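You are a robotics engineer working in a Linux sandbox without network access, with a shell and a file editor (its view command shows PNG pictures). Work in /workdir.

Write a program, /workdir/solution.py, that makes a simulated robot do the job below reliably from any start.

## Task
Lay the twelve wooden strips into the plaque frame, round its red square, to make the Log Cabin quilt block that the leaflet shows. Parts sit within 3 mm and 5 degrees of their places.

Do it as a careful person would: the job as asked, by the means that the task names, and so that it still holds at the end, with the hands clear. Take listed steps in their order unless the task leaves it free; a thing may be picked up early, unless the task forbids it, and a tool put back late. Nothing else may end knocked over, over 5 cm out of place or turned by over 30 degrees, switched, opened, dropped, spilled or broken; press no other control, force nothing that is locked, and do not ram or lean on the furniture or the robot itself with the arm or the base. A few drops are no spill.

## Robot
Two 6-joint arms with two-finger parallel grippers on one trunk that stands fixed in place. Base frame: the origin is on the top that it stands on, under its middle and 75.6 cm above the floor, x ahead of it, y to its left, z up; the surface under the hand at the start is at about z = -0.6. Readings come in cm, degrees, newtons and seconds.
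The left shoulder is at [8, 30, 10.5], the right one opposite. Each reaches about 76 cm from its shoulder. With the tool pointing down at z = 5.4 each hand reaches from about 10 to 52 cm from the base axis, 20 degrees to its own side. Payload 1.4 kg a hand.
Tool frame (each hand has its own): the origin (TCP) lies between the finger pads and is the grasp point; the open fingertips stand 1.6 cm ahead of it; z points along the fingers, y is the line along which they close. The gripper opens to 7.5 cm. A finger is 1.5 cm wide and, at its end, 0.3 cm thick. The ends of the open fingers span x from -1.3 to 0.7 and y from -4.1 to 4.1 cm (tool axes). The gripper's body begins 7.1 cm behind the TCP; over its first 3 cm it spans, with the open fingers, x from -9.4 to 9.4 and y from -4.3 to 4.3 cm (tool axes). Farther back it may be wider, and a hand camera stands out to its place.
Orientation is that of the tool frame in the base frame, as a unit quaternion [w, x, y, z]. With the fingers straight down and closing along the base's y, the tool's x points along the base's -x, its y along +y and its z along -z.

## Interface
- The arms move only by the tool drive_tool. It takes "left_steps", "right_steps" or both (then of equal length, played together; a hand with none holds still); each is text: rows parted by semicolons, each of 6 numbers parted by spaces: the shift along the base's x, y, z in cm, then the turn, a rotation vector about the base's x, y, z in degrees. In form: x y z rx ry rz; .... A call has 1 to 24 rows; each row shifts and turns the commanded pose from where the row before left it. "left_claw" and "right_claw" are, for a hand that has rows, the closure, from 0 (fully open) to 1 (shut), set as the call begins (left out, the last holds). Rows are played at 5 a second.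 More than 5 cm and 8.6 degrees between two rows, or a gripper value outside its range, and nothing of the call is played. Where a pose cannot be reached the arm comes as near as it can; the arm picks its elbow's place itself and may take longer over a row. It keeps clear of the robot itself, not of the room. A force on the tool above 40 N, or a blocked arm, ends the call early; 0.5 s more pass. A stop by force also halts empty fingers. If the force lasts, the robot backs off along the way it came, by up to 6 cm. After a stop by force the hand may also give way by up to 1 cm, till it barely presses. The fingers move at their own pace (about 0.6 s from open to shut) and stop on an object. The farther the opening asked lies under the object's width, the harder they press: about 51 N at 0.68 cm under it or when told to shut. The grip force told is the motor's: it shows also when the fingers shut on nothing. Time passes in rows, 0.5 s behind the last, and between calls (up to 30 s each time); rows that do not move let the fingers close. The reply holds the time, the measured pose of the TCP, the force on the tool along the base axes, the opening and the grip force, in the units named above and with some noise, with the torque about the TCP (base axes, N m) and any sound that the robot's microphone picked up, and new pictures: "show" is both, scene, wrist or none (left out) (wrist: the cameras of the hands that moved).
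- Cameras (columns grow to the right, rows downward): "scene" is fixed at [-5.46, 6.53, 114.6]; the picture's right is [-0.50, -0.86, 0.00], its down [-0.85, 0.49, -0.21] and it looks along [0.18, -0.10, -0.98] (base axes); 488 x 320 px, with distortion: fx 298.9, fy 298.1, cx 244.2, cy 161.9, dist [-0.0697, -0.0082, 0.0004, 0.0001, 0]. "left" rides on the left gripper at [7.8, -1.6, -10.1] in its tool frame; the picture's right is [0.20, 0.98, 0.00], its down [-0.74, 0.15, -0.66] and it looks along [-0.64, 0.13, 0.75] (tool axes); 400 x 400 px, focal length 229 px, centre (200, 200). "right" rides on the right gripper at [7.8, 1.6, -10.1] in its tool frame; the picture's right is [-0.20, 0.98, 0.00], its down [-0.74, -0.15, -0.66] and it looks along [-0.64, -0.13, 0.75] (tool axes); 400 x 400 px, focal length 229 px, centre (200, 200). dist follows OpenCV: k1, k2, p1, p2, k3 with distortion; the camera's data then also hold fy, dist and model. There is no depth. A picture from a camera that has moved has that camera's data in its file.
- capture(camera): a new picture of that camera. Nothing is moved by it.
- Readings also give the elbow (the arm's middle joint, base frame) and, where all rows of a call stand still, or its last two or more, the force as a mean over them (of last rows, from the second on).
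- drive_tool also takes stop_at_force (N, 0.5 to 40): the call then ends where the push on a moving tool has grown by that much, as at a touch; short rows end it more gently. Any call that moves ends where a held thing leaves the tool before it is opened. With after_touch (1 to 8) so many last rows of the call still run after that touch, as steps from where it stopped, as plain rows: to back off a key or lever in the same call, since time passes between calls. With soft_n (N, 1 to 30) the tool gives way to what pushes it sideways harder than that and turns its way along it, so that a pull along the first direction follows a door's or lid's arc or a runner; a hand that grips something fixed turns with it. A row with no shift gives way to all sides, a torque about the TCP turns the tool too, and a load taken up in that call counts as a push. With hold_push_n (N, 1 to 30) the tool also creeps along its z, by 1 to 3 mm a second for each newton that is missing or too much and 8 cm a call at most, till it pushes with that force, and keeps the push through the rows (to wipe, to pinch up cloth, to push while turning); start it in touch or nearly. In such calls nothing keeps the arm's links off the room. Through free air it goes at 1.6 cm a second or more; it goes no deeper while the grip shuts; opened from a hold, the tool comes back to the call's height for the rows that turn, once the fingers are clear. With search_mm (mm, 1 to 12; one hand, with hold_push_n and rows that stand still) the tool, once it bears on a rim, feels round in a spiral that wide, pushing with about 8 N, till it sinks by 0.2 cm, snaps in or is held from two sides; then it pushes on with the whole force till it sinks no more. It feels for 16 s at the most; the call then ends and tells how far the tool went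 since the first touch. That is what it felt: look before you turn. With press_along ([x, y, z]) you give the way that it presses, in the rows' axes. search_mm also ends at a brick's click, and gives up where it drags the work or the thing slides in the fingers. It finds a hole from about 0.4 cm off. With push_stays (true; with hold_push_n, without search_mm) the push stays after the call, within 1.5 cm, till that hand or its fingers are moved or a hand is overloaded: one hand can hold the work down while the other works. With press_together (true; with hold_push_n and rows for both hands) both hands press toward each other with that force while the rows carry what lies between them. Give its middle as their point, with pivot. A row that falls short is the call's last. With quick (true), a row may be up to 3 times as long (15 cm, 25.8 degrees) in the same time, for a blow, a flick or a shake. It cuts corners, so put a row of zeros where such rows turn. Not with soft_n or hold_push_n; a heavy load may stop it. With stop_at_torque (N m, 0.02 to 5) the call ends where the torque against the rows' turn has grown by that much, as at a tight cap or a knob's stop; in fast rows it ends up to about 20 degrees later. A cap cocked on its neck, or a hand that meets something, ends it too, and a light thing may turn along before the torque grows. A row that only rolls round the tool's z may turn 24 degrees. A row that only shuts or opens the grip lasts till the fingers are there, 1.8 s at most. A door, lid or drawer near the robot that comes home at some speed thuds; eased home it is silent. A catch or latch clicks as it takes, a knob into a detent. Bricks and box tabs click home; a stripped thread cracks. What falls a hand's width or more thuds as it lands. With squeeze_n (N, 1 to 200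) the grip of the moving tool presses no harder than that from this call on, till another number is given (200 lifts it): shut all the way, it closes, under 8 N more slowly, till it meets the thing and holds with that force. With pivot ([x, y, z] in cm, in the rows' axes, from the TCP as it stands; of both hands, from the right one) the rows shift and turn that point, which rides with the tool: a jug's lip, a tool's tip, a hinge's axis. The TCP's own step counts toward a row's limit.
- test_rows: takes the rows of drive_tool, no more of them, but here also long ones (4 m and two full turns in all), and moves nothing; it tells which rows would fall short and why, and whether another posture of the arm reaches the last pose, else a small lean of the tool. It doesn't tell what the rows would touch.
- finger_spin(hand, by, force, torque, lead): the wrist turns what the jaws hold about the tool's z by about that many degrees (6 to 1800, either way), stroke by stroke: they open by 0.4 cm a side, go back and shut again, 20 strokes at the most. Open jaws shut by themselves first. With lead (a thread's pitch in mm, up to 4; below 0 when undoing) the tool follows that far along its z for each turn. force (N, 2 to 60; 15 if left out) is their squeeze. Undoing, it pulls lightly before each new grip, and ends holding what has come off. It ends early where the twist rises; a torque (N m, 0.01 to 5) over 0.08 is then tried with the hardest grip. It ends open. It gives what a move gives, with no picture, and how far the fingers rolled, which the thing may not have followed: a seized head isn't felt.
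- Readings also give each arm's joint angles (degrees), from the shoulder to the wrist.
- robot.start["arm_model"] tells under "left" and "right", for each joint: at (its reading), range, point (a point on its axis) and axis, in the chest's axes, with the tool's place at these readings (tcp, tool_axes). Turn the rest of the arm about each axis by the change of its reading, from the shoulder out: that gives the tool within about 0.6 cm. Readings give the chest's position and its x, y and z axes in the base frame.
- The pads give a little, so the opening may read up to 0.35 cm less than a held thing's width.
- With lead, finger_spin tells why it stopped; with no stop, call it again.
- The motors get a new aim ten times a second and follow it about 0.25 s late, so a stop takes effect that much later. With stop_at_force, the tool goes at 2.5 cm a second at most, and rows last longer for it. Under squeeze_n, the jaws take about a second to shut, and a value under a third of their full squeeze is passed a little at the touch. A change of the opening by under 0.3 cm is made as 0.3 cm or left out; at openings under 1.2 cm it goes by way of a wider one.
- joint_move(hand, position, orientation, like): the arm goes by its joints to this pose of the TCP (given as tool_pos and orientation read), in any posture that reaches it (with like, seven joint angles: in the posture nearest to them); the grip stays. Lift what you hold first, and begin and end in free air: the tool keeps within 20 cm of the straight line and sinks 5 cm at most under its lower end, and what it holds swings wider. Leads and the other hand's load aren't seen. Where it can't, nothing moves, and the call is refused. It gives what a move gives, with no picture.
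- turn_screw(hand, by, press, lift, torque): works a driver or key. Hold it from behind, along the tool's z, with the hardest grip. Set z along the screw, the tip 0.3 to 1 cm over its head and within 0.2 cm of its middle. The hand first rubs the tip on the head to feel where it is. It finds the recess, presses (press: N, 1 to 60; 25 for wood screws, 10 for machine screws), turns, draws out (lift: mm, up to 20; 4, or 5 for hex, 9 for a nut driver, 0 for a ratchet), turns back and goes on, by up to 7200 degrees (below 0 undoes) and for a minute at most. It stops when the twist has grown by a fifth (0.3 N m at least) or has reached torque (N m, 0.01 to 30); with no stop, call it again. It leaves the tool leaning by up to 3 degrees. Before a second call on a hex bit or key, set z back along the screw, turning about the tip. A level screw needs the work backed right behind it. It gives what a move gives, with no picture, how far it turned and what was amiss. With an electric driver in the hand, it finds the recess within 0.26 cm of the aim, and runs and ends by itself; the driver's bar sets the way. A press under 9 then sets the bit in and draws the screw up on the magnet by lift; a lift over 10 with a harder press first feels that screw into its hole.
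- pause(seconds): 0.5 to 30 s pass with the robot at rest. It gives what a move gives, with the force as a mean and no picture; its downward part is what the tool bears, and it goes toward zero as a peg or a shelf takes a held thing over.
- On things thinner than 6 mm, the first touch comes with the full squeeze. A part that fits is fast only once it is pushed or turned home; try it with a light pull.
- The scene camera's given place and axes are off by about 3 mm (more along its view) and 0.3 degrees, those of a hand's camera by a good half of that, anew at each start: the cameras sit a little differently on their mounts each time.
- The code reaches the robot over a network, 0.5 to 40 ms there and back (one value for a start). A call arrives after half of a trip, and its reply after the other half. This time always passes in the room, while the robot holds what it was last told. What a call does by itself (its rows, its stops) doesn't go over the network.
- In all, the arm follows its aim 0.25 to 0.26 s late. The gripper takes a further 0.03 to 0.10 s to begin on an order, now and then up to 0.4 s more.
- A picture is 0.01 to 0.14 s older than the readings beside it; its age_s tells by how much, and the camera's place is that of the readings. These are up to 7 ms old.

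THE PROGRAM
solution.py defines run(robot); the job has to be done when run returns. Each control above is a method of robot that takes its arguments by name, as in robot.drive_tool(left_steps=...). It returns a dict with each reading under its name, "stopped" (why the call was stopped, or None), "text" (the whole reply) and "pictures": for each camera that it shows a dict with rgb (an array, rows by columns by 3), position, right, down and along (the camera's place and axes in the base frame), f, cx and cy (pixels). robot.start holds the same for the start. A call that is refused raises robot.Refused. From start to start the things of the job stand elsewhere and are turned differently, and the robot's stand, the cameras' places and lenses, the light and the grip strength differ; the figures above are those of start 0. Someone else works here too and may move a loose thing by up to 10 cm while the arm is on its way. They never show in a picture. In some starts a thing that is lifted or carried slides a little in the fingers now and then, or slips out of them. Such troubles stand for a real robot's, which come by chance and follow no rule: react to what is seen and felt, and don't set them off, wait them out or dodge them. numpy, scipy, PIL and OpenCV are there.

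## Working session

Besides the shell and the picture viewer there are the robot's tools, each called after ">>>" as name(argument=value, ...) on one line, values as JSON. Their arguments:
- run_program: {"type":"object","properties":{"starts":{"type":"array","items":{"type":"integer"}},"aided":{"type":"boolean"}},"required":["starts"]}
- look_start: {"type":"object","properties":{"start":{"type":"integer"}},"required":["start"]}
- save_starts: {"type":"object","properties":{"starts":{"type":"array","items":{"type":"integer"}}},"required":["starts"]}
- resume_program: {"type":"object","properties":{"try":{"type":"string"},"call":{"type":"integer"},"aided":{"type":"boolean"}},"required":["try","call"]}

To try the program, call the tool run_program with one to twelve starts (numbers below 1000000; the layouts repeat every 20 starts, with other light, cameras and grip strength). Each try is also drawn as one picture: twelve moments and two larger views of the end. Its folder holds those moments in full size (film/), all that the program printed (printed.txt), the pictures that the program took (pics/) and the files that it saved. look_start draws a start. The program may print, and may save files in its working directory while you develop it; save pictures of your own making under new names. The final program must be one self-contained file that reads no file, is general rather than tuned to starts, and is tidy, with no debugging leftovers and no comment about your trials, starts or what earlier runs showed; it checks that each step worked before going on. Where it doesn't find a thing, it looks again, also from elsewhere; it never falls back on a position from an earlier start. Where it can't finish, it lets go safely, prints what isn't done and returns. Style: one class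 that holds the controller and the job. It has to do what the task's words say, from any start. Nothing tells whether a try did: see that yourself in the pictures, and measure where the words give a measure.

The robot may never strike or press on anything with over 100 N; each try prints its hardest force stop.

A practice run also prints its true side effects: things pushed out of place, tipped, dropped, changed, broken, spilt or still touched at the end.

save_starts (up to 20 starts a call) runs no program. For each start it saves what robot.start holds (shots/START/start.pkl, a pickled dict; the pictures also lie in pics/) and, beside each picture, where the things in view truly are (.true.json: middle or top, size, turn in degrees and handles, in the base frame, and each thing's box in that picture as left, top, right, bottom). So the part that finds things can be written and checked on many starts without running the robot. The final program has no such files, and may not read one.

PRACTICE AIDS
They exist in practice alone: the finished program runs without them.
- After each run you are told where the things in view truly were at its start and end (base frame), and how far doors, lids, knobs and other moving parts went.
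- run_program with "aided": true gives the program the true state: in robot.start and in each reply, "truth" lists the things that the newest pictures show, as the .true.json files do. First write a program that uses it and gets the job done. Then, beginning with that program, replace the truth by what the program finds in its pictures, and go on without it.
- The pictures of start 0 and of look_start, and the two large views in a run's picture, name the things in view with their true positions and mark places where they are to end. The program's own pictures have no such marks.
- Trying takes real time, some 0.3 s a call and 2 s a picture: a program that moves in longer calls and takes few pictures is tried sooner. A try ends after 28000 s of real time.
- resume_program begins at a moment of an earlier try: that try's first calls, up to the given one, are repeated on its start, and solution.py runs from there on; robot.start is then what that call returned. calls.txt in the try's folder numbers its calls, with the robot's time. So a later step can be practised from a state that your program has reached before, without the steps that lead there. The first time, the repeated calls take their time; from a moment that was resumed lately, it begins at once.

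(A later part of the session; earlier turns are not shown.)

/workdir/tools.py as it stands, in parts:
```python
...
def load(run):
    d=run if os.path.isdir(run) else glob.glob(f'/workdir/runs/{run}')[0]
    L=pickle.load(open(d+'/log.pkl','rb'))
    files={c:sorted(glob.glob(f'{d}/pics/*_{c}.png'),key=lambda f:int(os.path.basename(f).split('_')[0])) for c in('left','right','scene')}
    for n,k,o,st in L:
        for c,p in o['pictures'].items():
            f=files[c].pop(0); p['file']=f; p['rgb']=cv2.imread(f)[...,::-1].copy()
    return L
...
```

>>> run_program(starts=[100,101,102,103,104,105,106,107,108,109,110,111])

```text
start 100: the program ran to its end; ended at 55 s after 32 calls; force stops 0; side effects: none; picture: runs/017_start100/film.png
truly, at the start (base frame, cm): plaque frame middle [22.2, 17.2, 0.9], turned -94.0 degrees; long cream strip middle [15.9, -7.9, 0.9], turned -126.0 degrees; short teal strip middle [1.0, 45.1, 0.1], turned 32.0 degrees; long teal strip middle [-3.8, -13.8, 0.1], turned 83.0 degrees; short yellow strip middle [33.3, 1.4, 0.6], turned -171.0 degrees; long yellow strip middle [35.2, 38.0, 0.9], turned -6.0 degrees; short blue strip middle [15.4, -1.2, 0.9], turned -6.0 degrees; long blue strip middle [29.3, -8.6, 0.9], turned -6.0 degrees; short orange strip middle [20.7, 39.5, 0.9], turned -6.0 degrees; long orange strip middle [28.7, -16.4, 0.9], turned 0.0 degrees; short purple strip middle [32.2, 32.3, 0.9], turned -6.0 degrees; long purple strip middle [32.2, 44.4, 0.9], turned -6.0 degrees; log cabin leaflet middle [50.7, 14.5, 12.5], turned -94.0 degrees; first strip board middle [27.3, 38.8, -0.3], turned -96.0 degrees; second strip board middle [22.7, -7.9, -0.3], turned -96.0 degrees; doll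 quilt middle [39.4, 60.7, 1.3], its own corners [[37.1, 64.5, -0.7], [29.4, 52.0, 0.5], [44.5, 51.2, -0.7], [41.8, 69.4, -0.2]], 28% lying open
truly, at the end (base frame, cm): plaque frame middle [22.2, 17.2, 0.9], turned -94.0 degrees; short cream strip middle [20.4, 44.4, 0.9], turned -21.0 degrees; long cream strip middle [15.9, -7.9, 0.9], turned -126.0 degrees; short teal strip middle [1.0, 45.1, 0.1], turned 32.0 degrees; long teal strip middle [-3.8, -13.8, 0.1], turned 83.0 degrees; short yellow strip middle [33.3, 1.4, 0.6], turned -171.0 degrees; long yellow strip middle [35.2, 38.0, 0.9], turned -6.0 degrees; short blue strip middle [15.4, -1.2, 0.9], turned -6.0 degrees; long blue strip middle [29.3, -8.6, 0.9], turned -6.0 degrees; short orange strip middle [20.7, 39.5, 0.9], turned -6.0 degrees; long orange strip middle [28.7, -16.4, 0.9], turned 0.0 degrees; short purple strip middle [32.2, 32.3, 0.9], turned -6.0 degrees; long purple strip middle [32.2, 44.4, 0.9], turned -6.0 degrees; first strip board middle [27.3, 38.8, -0.3], turned -96.0 degrees; doll quilt middle [39.4, 60.7, 1.3], its own corners [[37.1, 64.5, -0.7], [29.4, 52.0, 0.5], [44.5, 51.2, -0.7], [41.8, 69.4, -0.2]], 28% lying open; second strip board middle [22.7, -7.9, -0.3], turned -96.0 degrees
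The frame was not found.
Not done: short cream, long cream, short teal, long teal, short yellow, long yellow, short blue, long blue, short orange, long orange, short purple, long purple

start 101: the program ran to its end; ended at 752 s after 571 calls; force stops 0; side effects: none; picture: runs/017_start101/film.png
truly, at the start (base frame, cm): plaque frame middle [24.2, -11.9, 0.9], turned -9.0 degrees; short cream strip middle [23.6, 4.2, 0.9], turned -4.0 degrees; long cream strip middle [21.7, -36.8, 0.9], turned -4.0 degrees; short teal strip middle [12.7, 17.0, 0.1], turned 116.0 degrees; long teal strip middle [10.2, -42.5, 0.1], turned 38.0 degrees; short yellow strip middle [41.6, -32.3, 0.9], turned -4.0 degrees; long yellow strip middle [43.5, 8.7, 0.9], turned -4.0 degrees; short blue strip middle [18.7, -31.6, 0.9], turned 0.0 degrees; long blue strip middle [38.7, -38.1, 0.9], turned -4.0 degrees; short orange strip middle [28.9, 9.8, 0.9], turned -4.0 degrees; long orange strip middle [37.1, -43.9, 0.9], turned -4.0 degrees; short purple strip middle [33.9, 3.0, 0.9], turned 172.0 degrees; long purple strip middle [40.3, 15.0, 0.9], turned -4.0 degrees; doll quilt middle [47.2, 31.4, 1.3], its own corners [[44.8, 35.2, -0.7], [37.4, 22.5, 0.5], [52.5, 22.1, -0.7], [49.3, 40.2, -0.3]], 28% lying open; second strip board middle [32.1, -37.5, -0.4], turned -94.0 degrees; log cabin leaflet middle [59.5, -16.2, 12.5], turned -93.0 degrees
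truly, at the end (base frame, cm): plaque frame middle [24.4, -11.9, 0.9], turned -9.0 degrees; short cream strip middle [24.0, -14.3, 1.7], turned -99.0 degrees; long cream strip middle [21.8, -12.7, 1.7], turned 81.0 degrees; short teal strip middle [23.5, -9.3, 1.7], turned -9.0 degrees; long teal strip middle [26.7, -12.3, 1.7], turned -99.0 degrees; short yellow strip middle [23.5, -16.7, 1.7], turned -9.0 degrees; long yellow strip middle [19.3, -12.3, 1.7], turned -100.0 degrees; short blue strip middle [23.8, -6.9, 1.7], turned -9.0 degrees; long blue strip middle [29.1, -12.7, 1.7], turned 81.0 degrees; short orange strip middle [23.1, -19.2, 1.7], turned -9.0 degrees; long orange strip middle [16.9, -12.0, 1.7], turned 81.0 degrees; short purple strip middle [24.3, -4.5, 1.7], turned 171.0 degrees; long purple strip middle [31.6, -13.1, 1.7], turned -99.0 degrees; second strip board middle [32.1, -37.5, -0.4], turned -94.0 degrees; doll quilt middle [47.2, 31.4, 1.3], its own corners [[44.8, 35.2, -0.7], [37.4, 22.5, 0.5], [52.5, 22.1, -0.7], [49.3, 40.2, -0.3]], 28% lying open; first strip board middle [35.6, 9.3, -0.4], turned -94.0 degrees
All twelve strips are in their places.

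start 102: the program ran to its end; ended at 656 s after 515 calls; force stops 0; side effects: none; picture: runs/017_start102/film.png
truly, at the start (base frame, cm): plaque frame middle [34.0, -15.3, 1.0], turned -84.0 degrees; short cream strip middle [29.5, 2.3, 1.0], turned -135.0 degrees; long cream strip middle [27.8, -41.8, 1.0], turned 119.0 degrees; short teal strip middle [14.1, 18.9, 0.2], turned 104.0 degrees; long teal strip middle [26.8, -49.1, 0.8], turned 126.0 degrees; short yellow strip middle [47.3, -32.5, 1.0], turned 13.0 degrees; long yellow strip middle [41.9, 8.1, 1.0], turned 7.0 degrees; short blue strip middle [35.4, -30.4, 0.6], turned -163.0 degrees; long blue strip middle [46.2, -38.9, 1.0], turned 13.0 degrees; short orange strip middle [27.4, 6.3, 1.0], turned 7.0 degrees; long orange strip middle [43.7, -50.5, 0.8], turned 46.0 degrees; short purple strip middle [40.2, 1.8, 1.0], turned 7.0 degrees; long purple strip middle [40.7, 12.9, 1.0], turned -180.0 degrees; doll quilt middle [41.0, 31.1, 1.5], its own corners [[37.9, 34.3, -0.5], [33.2, 20.4, 0.7], [48.1, 23.0, -0.5], [41.4, 40.1, -0.1]], 28% lying open; second strip board middle [39.6, -40.3, -0.2], turned -77.0 degrees; first strip board middle [34.0, 7.1, -0.2], turned -83.0 degrees
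truly, at the end (base frame, cm): plaque frame middle [34.0, -15.3, 1.0], turned -84.0 degrees; short cream strip middle [34.2, -17.6, 1.8], turned -84.0 degrees; long cream strip middle [31.7, -16.7, 1.8], turned -84.0 degrees; short teal strip middle [32.5, -13.0, 1.8], turned 6.0 degrees; long teal strip middle [36.4, -15.1, 1.8], turned -84.0 degrees; short yellow strip middle [34.5, -20.1, 1.8], turned 6.0 degrees; long yellow strip middle [29.3, -17.0, 1.8], turned 96.0 degrees; short blue strip middle [32.2, -10.6, 1.8], turned -174.0 degrees; long blue strip middle [38.8, -14.9, 1.8], turned 96.0 degrees; short orange strip middle [34.7, -22.6, 1.8], turned 6.0 degrees; long orange strip middle [26.8, -17.3, 1.8], turned 96.0 degrees; short purple strip middle [31.9, -8.1, 1.8], turned 6.0 degrees; long purple strip middle [41.3, -14.5, 1.8], turned 96.0 degrees; second strip board middle [39.6, -40.3, -0.2], turned -77.0 degrees; doll quilt middle [41.0, 31.1, 1.5], its own corners [[37.9, 34.3, -0.5], [33.2, 20.4, 0.7], [48.1, 23.0, -0.5], [41.4, 40.1, -0.1]], 28% lying open; first strip board middle [34.0, 7.1, -0.2], turned -83.0 degrees
All twelve strips are in their places.

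start 103: the program ran to its end; ended at 836 s after 659 calls; force stops 0; side effects: none; picture: runs/017_start103/film.png
truly, at the start (base frame, cm): plaque frame middle [27.0, -16.0, 0.7], turned 179.0 degrees; short cream strip middle [22.6, -0.8, 0.7], turned -102.0 degrees; long cream strip middle [18.8, -37.5, 0.7], turned -4.0 degrees; short teal strip middle [20.3, 17.7, 0.2], turned 168.0 degrees; long teal strip middle [17.8, -47.4, 0.7], turned 11.0 degrees; short yellow strip middle [38.7, -36.4, 0.7], turned -6.0 degrees; long yellow strip middle [40.7, 5.2, 0.7], turned -5.0 degrees; short blue strip middle [27.6, -34.0, 0.7], turned 133.0 degrees; long blue strip middle [35.6, -42.1, 0.7], turned -6.0 degrees; short orange strip middle [20.7, 7.1, 0.7], turned 169.0 degrees; long orange strip middle [33.8, -47.9, 0.7], turned -6.0 degrees; short purple strip middle [37.7, -0.5, 0.7], turned -5.0 degrees; long purple strip middle [37.6, 11.5, 0.7], turned -5.0 degrees; doll quilt middle [44.8, 27.9, 1.1], its own corners [[42.4, 31.7, -0.9], [34.8, 19.1, 0.3], [49.9, 18.5, -0.9], [47.0, 36.6, -0.5]], 28% lying open; log cabin leaflet middle [56.0, -19.8, 12.3], turned -95.0 degrees; second strip board middle [29.0, -41.3, -0.6], turned -96.0 degrees
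truly, at the end (base frame, cm): plaque frame middle [27.0, -16.0, 0.7], turned 179.0 degrees; short cream strip middle [27.0, -18.4, 1.5], turned -91.0 degrees; long cream strip middle [24.6, -17.2, 1.5], turned 89.0 degrees; short teal strip middle [25.9, -13.6, 1.5], turned 179.0 degrees; long teal strip middle [29.4, -16.1, 1.5], turned 89.0 degrees; short yellow strip middle [26.8, -20.9, 1.5], turned -1.0 degrees; long yellow strip middle [22.1, -17.2, 1.5], turned 89.0 degrees; short blue strip middle [25.9, -11.2, 1.5], turned 179.0 degrees; long blue strip middle [31.8, -16.2, 1.5], turned 89.0 degrees; short orange strip middle [26.8, -23.4, 1.5], turned -1.0 degrees; long orange strip middle [19.7, -17.2, 1.5], turned 89.0 degrees; short purple strip middle [25.9, -8.8, 1.5], turned -1.0 degrees; long purple strip middle [34.3, -16.2, 1.5], turned 89.0 degrees; second strip board middle [29.0, -41.3, -0.6], turned -96.0 degrees; doll quilt middle [44.8, 27.9, 1.1], its own corners [[42.4, 31.7, -0.9], [34.8, 19.1, 0.3], [49.9, 18.5, -0.9], [47.0, 36.6, -0.5]], 28% lying open; log cabin leaflet middle [56.0, -19.8, 12.3], turned -95.0 degrees
All twelve strips are in their places.

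start 104: the program ran to its end; ended at 698 s after 555 calls; force stops 0; side effects: none; picture: runs/017_start104/film.png
truly, at the start (base frame, cm): plaque frame middle [36.9, -12.0, 1.3], turned -91.0 degrees; short cream strip middle [30.3, 6.4, 1.3], turned -44.0 degrees; long cream strip middle [28.8, -34.4, 1.3], turned -168.0 degrees; short teal strip middle [12.5, 18.9, 0.5], turned -9.0 degrees; short yellow strip middle [44.2, -32.1, 1.3], turned -9.0 degrees; long yellow strip middle [45.3, 11.8, 1.3], turned -3.0 degrees; short blue strip middle [27.3, -29.3, 1.3], turned -9.0 degrees; long blue strip middle [40.8, -37.6, 1.3], turned -9.0 degrees; short orange strip middle [30.7, 12.6, 1.3], turned -3.0 degrees; long orange strip middle [38.9, -45.3, 1.3], turned 26.0 degrees; short purple strip middle [42.5, 6.0, 1.3], turned -3.0 degrees; long purple strip middle [41.9, 18.0, 1.3], turned -3.0 degrees; doll quilt middle [48.5, 34.6, 1.7], its own corners [[46.0, 38.4, -0.3], [38.8, 25.5, 0.9], [54.0, 25.4, -0.3], [50.4, 43.4, 0.1]], 28% lying open; second strip board middle [34.2, -36.6, 0.0], turned -99.0 degrees; first strip board middle [37.4, 12.2, 0.0], turned -93.0 degrees; log cabin leaflet middle [61.5, -12.6, 12.9], turned -93.0 degrees
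truly, at the end (base frame, cm): plaque frame middle [36.9, -12.0, 1.3], turned -91.0 degrees; short cream strip middle [36.9, -14.4, 2.1], turned -91.0 degrees; long cream strip middle [34.5, -13.2, 2.1], turned -91.0 degrees; short teal strip middle [35.8, -9.6, 2.1], turned -1.0 degrees; long teal strip middle [39.3, -12.1, 2.1], turned -91.0 degrees; short yellow strip middle [36.8, -16.9, 2.1], turned -1.0 degrees; long yellow strip middle [32.0, -13.2, 2.1], turned -91.0 degrees; short blue strip middle [35.7, -7.2, 2.1], turned -1.0 degrees; long blue strip middle [41.7, -12.2, 2.1], turned 89.0 degrees; short orange strip middle [36.8, -19.4, 2.1], turned 179.0 degrees; long orange strip middle [29.6, -13.2, 2.1], turned 89.0 degrees; short purple strip middle [35.7, -4.8, 2.1], turned -1.0 degrees; long purple strip middle [44.2, -12.1, 2.1], turned -91.0 degrees; second strip board middle [34.2, -36.6, 0.0], turned -99.0 degrees; doll quilt middle [48.5, 34.6, 1.7], its own corners [[46.0, 38.4, -0.3], [38.8, 25.5, 0.9], [54.0, 25.4, -0.3], [50.4, 43.4, 0.1]], 28% lying open; first strip board middle [37.4, 12.2, 0.0], turned -93.0 degrees
All twelve strips are in their places.

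start 105: the program ran to its end; ended at 797 s after 617 calls; force stops 0; side effects: none; picture: runs/017_start105/film.png
truly, at the start (base frame, cm): plaque frame middle [37.6, -12.2, 0.9], turned -87.0 degrees; short cream strip middle [24.6, 3.1, 0.9], turned 7.0 degrees; long cream strip middle [30.6, -37.5, 0.9], turned 7.0 degrees; short teal strip middle [15.5, 10.7, 0.1], turned 13.0 degrees; long teal strip middle [19.6, -42.9, 0.1], turned 179.0 degrees; short yellow strip middle [49.3, -29.2, 0.9], turned 7.0 degrees; long yellow strip middle [43.2, 11.3, 0.9], turned 7.0 degrees; short blue strip middle [37.6, -32.3, 0.9], turned 101.0 degrees; long blue strip middle [41.8, -45.4, 0.9], turned 98.0 degrees; short orange strip middle [28.7, 9.6, 0.9], turned 7.0 degrees; long orange strip middle [49.9, -45.0, 0.8], turned -49.0 degrees; short purple strip middle [41.5, 5.1, 0.9], turned 7.0 degrees; long purple strip middle [38.9, 16.9, 0.9], turned 7.0 degrees; doll quilt middle [42.5, 34.3, 1.3], its own corners [[39.4, 37.6, -0.7], [34.6, 23.7, 0.5], [49.5, 26.2, -0.7], [42.9, 43.3, -0.3]], 28% lying open; second strip board middle [40.9, -36.3, -0.4], turned -83.0 degrees; first strip board middle [35.4, 10.4, -0.4], turned -83.0 degrees
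truly, at the end (base frame, cm): plaque frame middle [37.6, -12.2, 0.9], turned -87.0 degrees; short cream strip middle [37.7, -14.6, 1.7], turned 3.0 degrees; long cream strip middle [35.2, -13.6, 1.7], turned 93.0 degrees; short teal strip middle [36.3, -9.9, 1.7], turned 3.0 degrees; long teal strip middle [40.0, -12.2, 1.7], turned -87.0 degrees; short yellow strip middle [37.8, -17.1, 1.7], turned 3.0 degrees; long yellow strip middle [32.8, -13.8, 1.7], turned -87.0 degrees; short blue strip middle [36.1, -7.5, 1.7], turned 3.0 degrees; long blue strip middle [42.4, -12.1, 1.7], turned -87.0 degrees; short orange strip middle [37.9, -19.6, 1.7], turned 3.0 degrees; long orange strip middle [30.3, -13.9, 1.7], turned 93.0 degrees; short purple strip middle [35.9, -5.0, 1.7], turned 3.0 degrees; long purple strip middle [44.8, -11.9, 1.7], turned -87.0 degrees; second strip board middle [40.9, -36.3, -0.4], turned -83.0 degrees; doll quilt middle [42.5, 34.3, 1.3], its own corners [[39.4, 37.6, -0.7], [34.6, 23.7, 0.5], [49.5, 26.2, -0.7], [42.9, 43.3, -0.3]], 28% lying open; first strip board middle [35.4, 10.4, -0.4], turned -83.0 degrees
All twelve strips are in their places.

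start 106: the program ran to its end; ended at 817 s after 627 calls; force stops 0; side effects: none; picture: runs/017_start106/film.png
truly, at the start (base frame, cm): plaque frame middle [36.5, -10.8, 0.8], turned -94.0 degrees; short cream strip middle [27.9, 19.2, 0.8], turned -58.0 degrees; long cream strip middle [27.6, -32.5, 0.8], turned 1.0 degrees; short teal strip middle [14.2, 16.5, 0.0], turned 79.0 degrees; long teal strip middle [22.9, -41.9, 0.5], turned -125.0 degrees; short yellow strip middle [47.0, -26.2, 0.8], turned 1.0 degrees; long yellow strip middle [44.9, 14.8, 0.8], turned 1.0 degrees; short blue strip middle [29.9, -26.5, 0.8], turned 1.0 degrees; long blue strip middle [44.6, -32.2, 0.8], turned 1.0 degrees; short orange strip middle [30.3, 14.5, 0.8], turned 1.0 degrees; long orange strip middle [40.3, -42.9, 0.6], turned 35.0 degrees; short purple strip middle [26.0, 5.0, 0.8], turned 14.0 degrees; long purple strip middle [41.1, 20.7, 0.8], turned 1.0 degrees; second strip board middle [37.9, -32.3, -0.4], turned -89.0 degrees; doll quilt middle [46.4, 37.8, 1.3], its own corners [[43.7, 41.3, -0.7], [37.5, 28.0, 0.5], [52.6, 29.0, -0.7], [47.7, 46.7, -0.3]], 28% lying open; first strip board middle [37.0, 14.7, -0.4], turned -89.0 degrees
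truly, at the end (base frame, cm): plaque frame middle [36.5, -10.8, 0.8], turned -94.0 degrees; short cream strip middle [36.3, -13.2, 1.6], turned 86.0 degrees; long cream strip middle [34.0, -11.8, 1.6], turned 86.0 degrees; short teal strip middle [35.4, -8.3, 1.6], turned 176.0 degrees; long teal strip middle [38.9, -11.0, 1.6], turned -94.0 degrees; short yellow strip middle [36.0, -15.7, 1.6], turned -4.0 degrees; long yellow strip middle [31.5, -11.7, 1.6], turned -94.0 degrees; short blue strip middle [35.5, -5.9, 1.6], turned -4.0 degrees; long blue strip middle [41.3, -11.2, 1.6], turned 86.0 degrees; short orange strip middle [35.9, -18.1, 1.6], turned 176.0 degrees; long orange strip middle [29.0, -11.5, 1.6], turned 86.0 degrees; short purple strip middle [35.7, -3.4, 1.6], turned -4.0 degrees; long purple strip middle [43.8, -11.3, 1.6], turned -94.0 degrees; second strip board middle [37.9, -32.3, -0.4], turned -89.0 degrees; doll quilt middle [46.4, 37.8, 1.3], its own corners [[43.7, 41.3, -0.7], [37.5, 28.0, 0.5], [52.6, 29.0, -0.7], [47.7, 46.7, -0.3]], 28% lying open; first strip board middle [37.0, 14.7, -0.4], turned -89.0 degrees
All twelve strips are in their places.

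start 107: the program ran to its end; ended at 605 s after 478 calls; force stops 0; side effects: none; picture: runs/017_start107/film.png
truly, at the start (base frame, cm): plaque frame middle [29.7, -22.0, 0.7], turned -91.0 degrees; short cream strip middle [24.8, -2.8, 0.7], turned 64.0 degrees; long cream strip middle [26.5, -53.6, 0.7], turned -121.0 degrees; short teal strip middle [18.7, 18.0, -0.1], turned 72.0 degrees; long teal strip middle [20.4, -54.9, 0.6], turned -109.0 degrees; short yellow strip middle [45.3, -36.9, 0.7], turned -96.0 degrees; long yellow strip middle [41.2, 1.3, 0.7], turned -1.0 degrees; short blue strip middle [26.3, -37.9, 0.7], turned 146.0 degrees; long blue strip middle [39.0, -45.7, 0.7], turned -1.0 degrees; short orange strip middle [26.5, 1.6, 0.7], turned -1.0 degrees; long orange strip middle [36.3, -56.5, 0.5], turned 117.0 degrees; short purple strip middle [38.6, -4.7, 0.7], turned -1.0 degrees; long purple strip middle [37.6, 7.3, 0.7], turned -1.0 degrees; doll quilt middle [43.6, 24.1, 1.1], its own corners [[41.0, 27.8, -0.9], [34.3, 14.7, 0.3], [49.4, 15.2, -0.9], [45.2, 33.0, -0.4]], 28% lying open; log cabin leaflet middle [58.5, -21.8, 12.3], turned -91.0 degrees; second strip board middle [32.3, -45.6, -0.6], turned -91.0 degrees
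truly, at the end (base frame, cm): plaque frame middle [29.7, -22.0, 0.7], turned -91.0 degrees; short cream strip middle [29.7, -24.4, 1.5], turned -1.0 degrees; long cream strip middle [27.3, -23.1, 1.5], turned -91.0 degrees; short teal strip middle [28.6, -19.5, 1.5], turned -1.0 degrees; long teal strip middle [32.1, -22.0, 1.5], turned 89.0 degrees; short yellow strip middle [29.6, -26.8, 1.5], turned 179.0 degrees; long yellow strip middle [24.8, -23.1, 1.5], turned 88.0 degrees; short blue strip middle [28.6, -17.1, 1.5], turned 179.0 degrees; long blue strip middle [34.5, -22.1, 1.5], turned 89.0 degrees; short orange strip middle [29.5, -29.3, 1.5], turned -1.0 degrees; long orange strip middle [22.3, -23.1, 1.5], turned -91.0 degrees; short purple strip middle [28.6, -14.6, 1.5], turned -2.0 degrees; long purple strip middle [37.0, -22.2, 1.5], turned 89.0 degrees; second strip board middle [32.3, -45.6, -0.6], turned -91.0 degrees; doll quilt middle [43.6, 24.1, 1.1], its own corners [[41.0, 27.8, -0.9], [34.3, 14.7, 0.3], [49.4, 15.2, -0.9], [45.2, 33.0, -0.4]], 28% lying open; log cabin leaflet middle [58.5, -21.8, 12.3], turned -91.0 degrees
All twelve strips are in their places.

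start 108: the program ran to its end; ended at 672 s after 519 calls; force stops 0; side effects: none; picture: runs/017_start108/film.png
truly, at the start (base frame, cm): plaque frame middle [31.3, -15.5, 1.2], turned -88.0 degrees; short cream strip middle [25.5, 0.4, 1.2], turned 175.0 degrees; long cream strip middle [30.1, -44.7, 1.2], turned 108.0 degrees; short teal strip middle [9.4, 15.2, 0.4], turned 26.0 degrees; long teal strip middle [21.3, -45.6, 1.1], turned -5.0 degrees; short yellow strip middle [44.2, -32.6, 1.2], turned 2.0 degrees; long yellow strip middle [39.6, 8.9, 1.2], turned -14.0 degrees; short blue strip middle [27.3, -30.5, 1.2], turned -21.0 degrees; long blue strip middle [42.0, -38.6, 1.2], turned 2.0 degrees; short orange strip middle [26.7, 7.8, 1.2], turned 2.0 degrees; long orange strip middle [39.7, -49.9, 1.0], turned 141.0 degrees; short purple strip middle [39.1, 2.3, 1.2], turned 2.0 degrees; long purple strip middle [37.4, 14.2, 1.2], turned 2.0 degrees; doll quilt middle [42.4, 31.3, 1.7], its own corners [[39.6, 34.9, -0.3], [33.6, 21.4, 0.9], [48.7, 22.7, -0.3], [43.5, 40.3, 0.1]], 28% lying open; second strip board middle [35.3, -38.9, 0.0], turned -88.0 degrees; log cabin leaflet middle [59.9, -21.2, 12.9], turned -88.0 degrees
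truly, at the end (base frame, cm): plaque frame middle [31.3, -15.5, 1.2], turned -88.0 degrees; short cream strip middle [31.4, -17.9, 2.0], turned -178.0 degrees; long cream strip middle [29.0, -16.8, 2.0], turned -88.0 degrees; short teal strip middle [30.0, -13.2, 2.0], turned -178.0 degrees; long teal strip middle [33.8, -15.5, 2.0], turned 92.0 degrees; short yellow strip middle [31.5, -20.4, 2.0], turned 2.0 degrees; long yellow strip middle [26.5, -17.0, 2.0], turned -88.0 degrees; short blue strip middle [29.9, -10.8, 2.0], turned 2.0 degrees; long blue strip middle [36.2, -15.5, 2.0], turned 92.0 degrees; short orange strip middle [31.5, -22.9, 2.0], turned 2.0 degrees; long orange strip middle [24.0, -17.1, 2.0], turned -88.0 degrees; short purple strip middle [29.8, -8.4, 2.0], turned 2.0 degrees; long purple strip middle [38.6, -15.3, 2.0], turned -88.0 degrees; second strip board middle [35.3, -38.9, 0.0], turned -88.0 degrees; doll quilt middle [42.4, 31.3, 1.7], its own corners [[39.6, 34.9, -0.3], [33.6, 21.4, 0.9], [48.7, 22.7, -0.3], [43.5, 40.3, 0.1]], 28% lying open; first strip board middle [33.4, 8.1, 0.0], turned -88.0 degrees
All twelve strips are in their places.

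start 109: the program ran to its end; ended at 760 s after 595 calls; force stops 0; side effects: none; picture: runs/017_start109/film.png
truly, at the start (base frame, cm): plaque frame middle [36.1, -21.8, 1.6], turned -86.0 degrees; short cream strip middle [26.2, -5.0, 1.6], turned 4.0 degrees; long cream strip middle [30.5, -45.8, 1.6], turned 4.0 degrees; short teal strip middle [21.7, 17.1, 0.8], turned 3.0 degrees; long teal strip middle [33.7, -56.4, 1.3], turned 29.0 degrees; short yellow strip middle [50.5, -37.6, 1.6], turned 147.0 degrees; long yellow strip middle [45.2, 2.4, 1.6], turned 4.0 degrees; short blue strip middle [37.3, -37.8, 1.6], turned -36.0 degrees; long blue strip middle [47.5, -44.5, 1.6], turned 4.0 degrees; short orange strip middle [30.6, 1.3, 1.6], turned 4.0 degrees; long orange strip middle [47.1, -54.0, 1.6], turned -158.0 degrees; short purple strip middle [38.0, -6.2, 1.6], turned -156.0 degrees; long purple strip middle [41.1, 8.1, 1.6], turned 4.0 degrees; doll quilt middle [45.4, 25.4, 2.1], its own corners [[42.5, 28.8, 0.1], [37.1, 15.1, 1.3], [52.1, 17.0, 0.1], [46.2, 34.4, 0.5]], 28% lying open; second strip board middle [40.9, -45.0, 0.4], turned -86.0 degrees; log cabin leaflet middle [65.1, -19.8, 13.3], turned -85.0 degrees
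truly, at the end (base frame, cm): plaque frame middle [36.1, -21.8, 1.6], turned -86.0 degrees; short cream strip middle [36.2, -24.2, 2.4], turned -86.0 degrees; long cream strip middle [33.7, -23.2, 2.4], turned 94.0 degrees; short teal strip middle [34.7, -19.5, 2.4], turned -176.0 degrees; long teal strip middle [38.5, -21.7, 2.4], turned 94.0 degrees; short yellow strip middle [36.3, -26.7, 2.4], turned -176.0 degrees; long yellow strip middle [31.3, -23.5, 2.4], turned 94.0 degrees; short blue strip middle [34.4, -17.1, 2.4], turned 4.0 degrees; long blue strip middle [40.9, -21.6, 2.4], turned 94.0 degrees; short orange strip middle [36.5, -29.2, 2.4], turned 4.0 degrees; long orange strip middle [28.8, -23.7, 2.4], turned -86.0 degrees; short purple strip middle [34.3, -14.7, 2.4], turned -176.0 degrees; long purple strip middle [43.3, -21.3, 2.4], turned -86.0 degrees; second strip board middle [40.8, -45.0, 0.4], turned -86.0 degrees; doll quilt middle [45.4, 25.4, 2.1], its own corners [[42.5, 28.8, 0.1], [37.1, 15.1, 1.3], [52.1, 17.0, 0.1], [46.2, 34.4, 0.5]], 28% lying open; log cabin leaflet middle [65.1, -19.8, 13.3], turned -85.0 degrees
All twelve strips are in their places.

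start 110: the program ran to its end; ended at 721 s after 545 calls; force stops 0; side effects: none; picture: runs/017_start110/film.png
truly, at the start (base frame, cm): plaque frame middle [36.4, -16.5, 1.4], turned -88.0 degrees; short cream strip middle [31.9, 0.2, 1.4], turned 21.0 degrees; long cream strip middle [35.0, -52.6, 0.6], turned -31.0 degrees; short teal strip middle [14.7, 16.7, 0.6], turned -88.0 degrees; long teal strip middle [13.4, -44.1, 0.6], turned 167.0 degrees; short yellow strip middle [45.2, -35.4, 1.4], turned -1.0 degrees; long yellow strip middle [44.7, 5.6, 1.4], turned -1.0 degrees; short blue strip middle [28.2, -35.1, 1.4], turned -1.0 degrees; long blue strip middle [37.8, -40.2, 1.4], turned -9.0 degrees; short orange strip middle [27.5, 13.1, 1.4], turned 111.0 degrees; long orange strip middle [41.3, -47.4, 1.4], turned -1.0 degrees; short purple strip middle [42.2, -0.4, 1.4], turned -1.0 degrees; long purple strip middle [41.1, 11.6, 1.4], turned -1.0 degrees; doll quilt middle [47.1, 28.5, 1.8], its own corners [[44.5, 32.1, -0.2], [37.8, 19.0, 1.0], [52.9, 19.5, -0.2], [48.7, 37.3, 0.2]], 28% lying open; second strip board middle [36.0, -41.3, 0.1], turned -91.0 degrees; log cabin leaflet middle [61.8, -18.2, 13.0], turned -91.0 degrees
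truly, at the end (base frame, cm): plaque frame middle [36.4, -16.5, 1.4], turned -88.0 degrees; long cream strip middle [34.0, -17.8, 2.2], turned 92.0 degrees; short teal strip middle [35.1, -14.1, 2.2], turned -178.0 degrees; long teal strip middle [38.8, -16.5, 2.2], turned -88.0 degrees; short yellow strip middle [36.5, -21.4, 2.2], turned 1.0 degrees; long yellow strip middle [31.5, -18.0, 2.2], turned -89.0 degrees; short blue strip middle [35.0, -11.7, 2.2], turned 2.0 degrees; long blue strip middle [41.2, -16.4, 2.2], turned 92.0 degrees; short orange strip middle [36.6, -23.9, 2.2], turned 2.0 degrees; long orange strip middle [29.1, -18.0, 2.2], turned 92.0 degrees; short purple strip middle [34.9, -9.2, 2.2], turned 2.0 degrees; long purple strip middle [43.7, -16.3, 2.2], turned -88.0 degrees; second strip board middle [36.0, -41.3, 0.1], turned -91.0 degrees; doll quilt middle [47.1, 28.5, 1.8], its own corners [[44.5, 32.1, -0.2], [37.8, 19.0, 1.0], [52.9, 19.5, -0.2], [48.7, 37.3, 0.2]], 28% lying open; first strip board middle [36.8, 5.7, 0.1], turned -91.0 degrees; log cabin leaflet middle [61.8, -18.2, 13.0], turned -91.0 degrees
All twelve strips are in their places.

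start 111: the program ran to its end; ended at 673 s after 527 calls; force stops 0; side effects: none; picture: runs/017_start111/film.png
truly, at the start (base frame, cm): plaque frame middle [32.0, -17.0, 1.1], turned -95.0 degrees; short cream strip middle [24.3, -0.1, 1.1], turned 90.0 degrees; long cream strip middle [37.8, -32.0, 1.1], turned -93.0 degrees; short teal strip middle [11.5, 10.9, 0.3], turned 26.0 degrees; long teal strip middle [5.8, -45.3, 0.3], turned 15.0 degrees; short yellow strip middle [45.3, -33.9, 1.1], turned -98.0 degrees; long yellow strip middle [44.9, 5.5, 1.1], turned -5.0 degrees; short blue strip middle [22.8, -35.5, 1.1], turned 142.0 degrees; long blue strip middle [37.5, -41.5, 1.1], turned -11.0 degrees; short orange strip middle [30.3, 6.7, 1.1], turned -5.0 degrees; long orange strip middle [32.1, -47.7, 1.1], turned -10.0 degrees; short purple strip middle [37.6, -2.3, 1.1], turned -180.0 degrees; long purple strip middle [41.8, 11.8, 1.1], turned -5.0 degrees; doll quilt middle [48.8, 28.1, 1.5], its own corners [[46.5, 32.0, -0.5], [38.9, 19.3, 0.7], [54.0, 18.8, -0.5], [51.1, 36.9, -0.1]], 28% lying open; second strip board middle [33.4, -40.4, -0.2], turned -93.0 degrees; log cabin leaflet middle [60.3, -19.5, 12.7], turned -95.0 degrees
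truly, at the end (base frame, cm): plaque frame middle [32.0, -17.0, 1.1], turned -95.0 degrees; short cream strip middle [31.8, -19.4, 1.9], turned 85.0 degrees; long cream strip middle [29.5, -18.0, 1.9], turned -95.0 degrees; short teal strip middle [30.9, -14.5, 1.9], turned -5.0 degrees; long teal strip middle [34.4, -17.3, 1.9], turned -95.0 degrees; short yellow strip middle [31.5, -21.9, 1.9], turned 175.0 degrees; long yellow strip middle [27.0, -17.8, 1.9], turned -95.0 degrees; short blue strip middle [31.1, -12.1, 1.9], turned 175.0 degrees; long blue strip middle [36.8, -17.5, 1.9], turned 85.0 degrees; short orange strip middle [31.3, -24.4, 1.9], turned -5.0 degrees; long orange strip middle [24.5, -17.6, 1.9], turned 85.0 degrees; short purple strip middle [31.3, -9.6, 1.9], turned 175.0 degrees; long purple strip middle [39.3, -17.6, 1.9], turned -95.0 degrees; second strip board middle [33.4, -40.4, -0.2], turned -93.0 degrees; doll quilt middle [48.8, 28.1, 1.5], its own corners [[46.5, 32.0, -0.5], [38.9, 19.3, 0.7], [54.0, 18.8, -0.5], [51.1, 36.9, -0.1]], 28% lying open; first strip board middle [37.0, 6.2, -0.2], turned -95.0 degrees
All twelve strips are in their places.
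```

View /workdir/runs/017_start100/film.png

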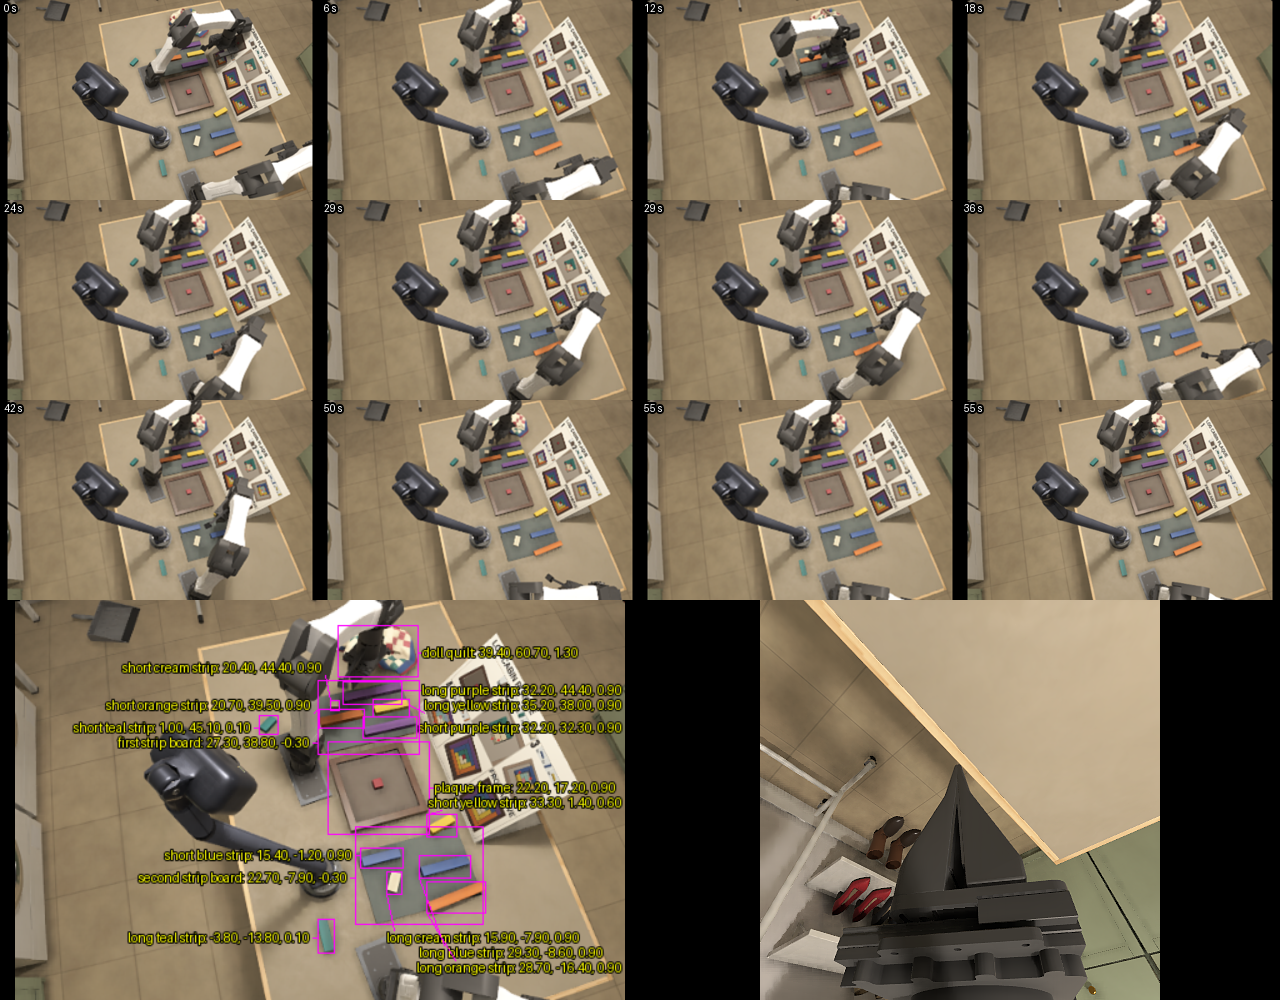

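>>> save_starts(starts=[200,220,240,260,280,300,320,340,360,380,215,235,255,275,295,211,231,251,271,291])

```text
shots/200: start.pkl, pics/000_scene.true.json, pics/000_right.true.json, pics/000_left.true.json
shots/220: start.pkl, pics/000_scene.true.json, pics/000_right.true.json, pics/000_left.true.json
shots/240: start.pkl, pics/000_scene.true.json, pics/000_right.true.json, pics/000_left.true.json
shots/260: start.pkl, pics/000_scene.true.json, pics/000_right.true.json, pics/000_left.true.json
shots/280: start.pkl, pics/000_scene.true.json, pics/000_right.true.json, pics/000_left.true.json
shots/300: start.pkl, pics/000_scene.true.json, pics/000_right.true.json, pics/000_left.true.json
shots/320: start.pkl, pics/000_scene.true.json, pics/000_right.true.json, pics/000_left.true.json
shots/340: start.pkl, pics/000_scene.true.json, pics/000_right.true.json, pics/000_left.true.json
shots/360: start.pkl, pics/000_scene.true.json, pics/000_right.true.json, pics/000_left.true.json
shots/380: start.pkl, pics/000_scene.true.json, pics/000_right.true.json, pics/000_left.true.json
shots/215: start.pkl, pics/000_scene.true.json, pics/000_right.true.json, pics/000_left.true.json
shots/235: start.pkl, pics/000_scene.true.json, pics/000_right.true.json, pics/000_left.true.json
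shots/255: start.pkl, pics/000_scene.true.json, pics/000_right.true.json, pics/000_left.true.json
shots/275: start.pkl, pics/000_scene.true.json, pics/000_right.true.json, pics/000_left.true.json
shots/295: start.pkl, pics/000_scene.true.json, pics/000_right.true.json, pics/000_left.true.json
shots/211: start.pkl, pics/000_scene.true.json, pics/000_right.true.json, pics/000_left.true.json
shots/231: start.pkl, pics/000_scene.true.json, pics/000_right.true.json, pics/000_left.true.json
shots/251: start.pkl, pics/000_scene.true.json, pics/000_right.true.json, pics/000_left.true.json
shots/271: start.pkl, pics/000_scene.true.json, pics/000_right.true.json, pics/000_left.true.json
shots/291: start.pkl, pics/000_scene.true.json, pics/000_right.true.json, pics/000_left.true.json
```

```bash
cd /workdir; ls shots | wc -l; ls shots/0 shots/0/pics; head -c 400 shots/0/pics/*scene*.true.json
```

```text
40
shots/0:
pics
start.pkl

shots/0/pics:
000_left.json
000_left.png
000_left.true.json
000_right.json
000_right.png
000_right.true.json
000_scene.json
000_scene.png
000_scene.true.json
{"time_s": 0.0, "things": [{"name": "plaque frame", "centre": [23.7, -18.2, 1.1], "size": [20.8, 20.8, 3.3], "yaw": -94.0, "tilt": 0, "foot_top_z": [-0.6, 2.7], "box": [226, 96, 296, 163]}, {"name": "short cream strip", "centre": [21.9, 9.0, 1.1], "size": [2.4, 2.4, 1.7], "yaw": -21.0, "tilt": 0, "foot_top_z": [0.2, 1.9], "box": [199, 162, 207, 170]}, {"name": "long cream strip", "centre": [17.4, 
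```

>>> save_starts(starts=[400,401,402,403,404,405,406,407,408,409,410,411,412,413,414,415,416,417,418,419])

```text
shots/400: start.pkl, pics/000_scene.true.json, pics/000_right.true.json, pics/000_left.true.json
shots/401: start.pkl, pics/000_scene.true.json, pics/000_right.true.json, pics/000_left.true.json
shots/402: start.pkl, pics/000_scene.true.json, pics/000_right.true.json, pics/000_left.true.json
shots/403: start.pkl, pics/000_scene.true.json, pics/000_right.true.json, pics/000_left.true.json
shots/404: start.pkl, pics/000_scene.true.json, pics/000_right.true.json, pics/000_left.true.json
shots/405: start.pkl, pics/000_scene.true.json, pics/000_right.true.json, pics/000_left.true.json
shots/406: start.pkl, pics/000_scene.true.json, pics/000_right.true.json, pics/000_left.true.json
shots/407: start.pkl, pics/000_scene.true.json, pics/000_right.true.json, pics/000_left.true.json
shots/408: start.pkl, pics/000_scene.true.json, pics/000_right.true.json, pics/000_left.true.json
shots/409: start.pkl, pics/000_scene.true.json, pics/000_right.true.json, pics/000_left.true.json
shots/410: start.pkl, pics/000_scene.true.json, pics/000_right.true.json, pics/000_left.true.json
shots/411: start.pkl, pics/000_scene.true.json, pics/000_right.true.json, pics/000_left.true.json
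shots/412: start.pkl, pics/000_scene.true.json, pics/000_right.true.json, pics/000_left.true.json
shots/413: start.pkl, pics/000_scene.true.json, pics/000_right.true.json, pics/000_left.true.json
shots/414: start.pkl, pics/000_scene.true.json, pics/000_right.true.json, pics/000_left.true.json
shots/415: start.pkl, pics/000_scene.true.json, pics/000_right.true.json, pics/000_left.true.json
shots/416: start.pkl, pics/000_scene.true.json, pics/000_right.true.json, pics/000_left.true.json
shots/417: start.pkl, pics/000_scene.true.json, pics/000_right.true.json, pics/000_left.true.json
shots/418: start.pkl, pics/000_scene.true.json, pics/000_right.true.json, pics/000_left.true.json
shots/419: start.pkl, pics/000_scene.true.json, pics/000_right.true.json, pics/000_left.true.json
```

>>> save_starts(starts=[7020,7021,7022,7023,7024,7025,7026,7027,7028,7029,900010,900011,900012,900013,900014,900015,900016,900017,900018,900019])

```text
shots/7020: start.pkl, pics/000_scene.true.json, pics/000_right.true.json, pics/000_left.true.json
shots/7021: start.pkl, pics/000_scene.true.json, pics/000_right.true.json, pics/000_left.true.json
shots/7022: start.pkl, pics/000_scene.true.json, pics/000_right.true.json, pics/000_left.true.json
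shots/7023: start.pkl, pics/000_scene.true.json, pics/000_right.true.json, pics/000_left.true.json
shots/7024: start.pkl, pics/000_scene.true.json, pics/000_right.true.json, pics/000_left.true.json
shots/7025: start.pkl, pics/000_scene.true.json, pics/000_right.true.json, pics/000_left.true.json
shots/7026: start.pkl, pics/000_scene.true.json, pics/000_right.true.json, pics/000_left.true.json
shots/7027: start.pkl, pics/000_scene.true.json, pics/000_right.true.json, pics/000_left.true.json
shots/7028: start.pkl, pics/000_scene.true.json, pics/000_right.true.json, pics/000_left.true.json
shots/7029: start.pkl, pics/000_scene.true.json, pics/000_right.true.json, pics/000_left.true.json
shots/900010: start.pkl, pics/000_scene.true.json, pics/000_right.true.json, pics/000_left.true.json
shots/900011: start.pkl, pics/000_scene.true.json, pics/000_right.true.json, pics/000_left.true.json
shots/900012: start.pkl, pics/000_scene.true.json, pics/000_right.true.json, pics/000_left.true.json
shots/900013: start.pkl, pics/000_scene.true.json, pics/000_right.true.json, pics/000_left.true.json
shots/900014: start.pkl, pics/000_scene.true.json, pics/000_right.true.json, pics/000_left.true.json
shots/900015: start.pkl, pics/000_scene.true.json, pics/000_right.true.json, pics/000_left.true.json
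shots/900016: start.pkl, pics/000_scene.true.json, pics/000_right.true.json, pics/000_left.true.json
shots/900017: start.pkl, pics/000_scene.true.json, pics/000_right.true.json, pics/000_left.true.json
shots/900018: start.pkl, pics/000_scene.true.json, pics/000_right.true.json, pics/000_left.true.json
shots/900019: start.pkl, pics/000_scene.true.json, pics/000_right.true.json, pics/000_left.true.json
```

```bash
cd /workdir; cat > stands.py <<'E'
import glob,json,pickle,collections,os
D=collections.defaultdict(lambda:collections.defaultdict(list))
def add(n,T):
    f=[t for t in T if t['name']=='plaque frame']
    if f: D[n%20][tuple(f[0]['centre'][:2])].append((n,f[0]['centre'][2]))
    else: print('no frame',n)
for d in glob.glob('shots/*'): add(int(d[6:]),sum((json.load(open(f))['things'] for f in glob.glob(d+'/pics/*.true.json')),[]))
for d in glob.glob('runs/01[0-5]*/log.pkl'):
    if '013' not in d: add(int(d.split('start')[1].split('/')[0]),pickle.load(open(d,'rb'))[0][2]['truth'])
for k in sorted(D): print(k,'; '.join(f"{p} x{len(set(v))}"+(f" {sorted(set(v),key=lambda a:a[1])}" if len(D[k])>1 else '') for p,v in D[k].items()))
E
python3 stands.py
```

```text
0 (23.7, -18.2) x12 [(300, 1.0), (0, 1.1), (380, 1.1), (360, 1.2), (240, 1.3), (260, 1.3), (80, 1.4), (320, 1.4), (220, 1.5), (400, 1.6), (40, 1.6), (200, 1.7)]; (29.1, -13.7) x1 [(340, 0.7)]; (22.2, 17.2) x2 [(280, 0.8), (7020, 0.9)]
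1 (24.2, -11.9) x4
2 (34.0, -15.3) x5
3 (27.0, -16.0) x5
4 (36.9, -12.0) x4
5 (37.6, -12.2) x4
6 (36.5, -10.8) x3
7 (29.7, -22.0) x5
8 (31.3, -15.5) x4
9 (36.1, -21.8) x4
10 (36.4, -16.5) x4
11 (32.0, -17.0) x8
12 (37.2, -16.2) x4
13 (31.0, -14.0) x4
14 (31.9, -18.2) x5
15 (26.6, -21.2) x10
16 (34.0, -11.0) x5
17 (29.5, -14.9) x4
18 (31.5, -15.4) x5
19 (32.9, -17.8) x4
```

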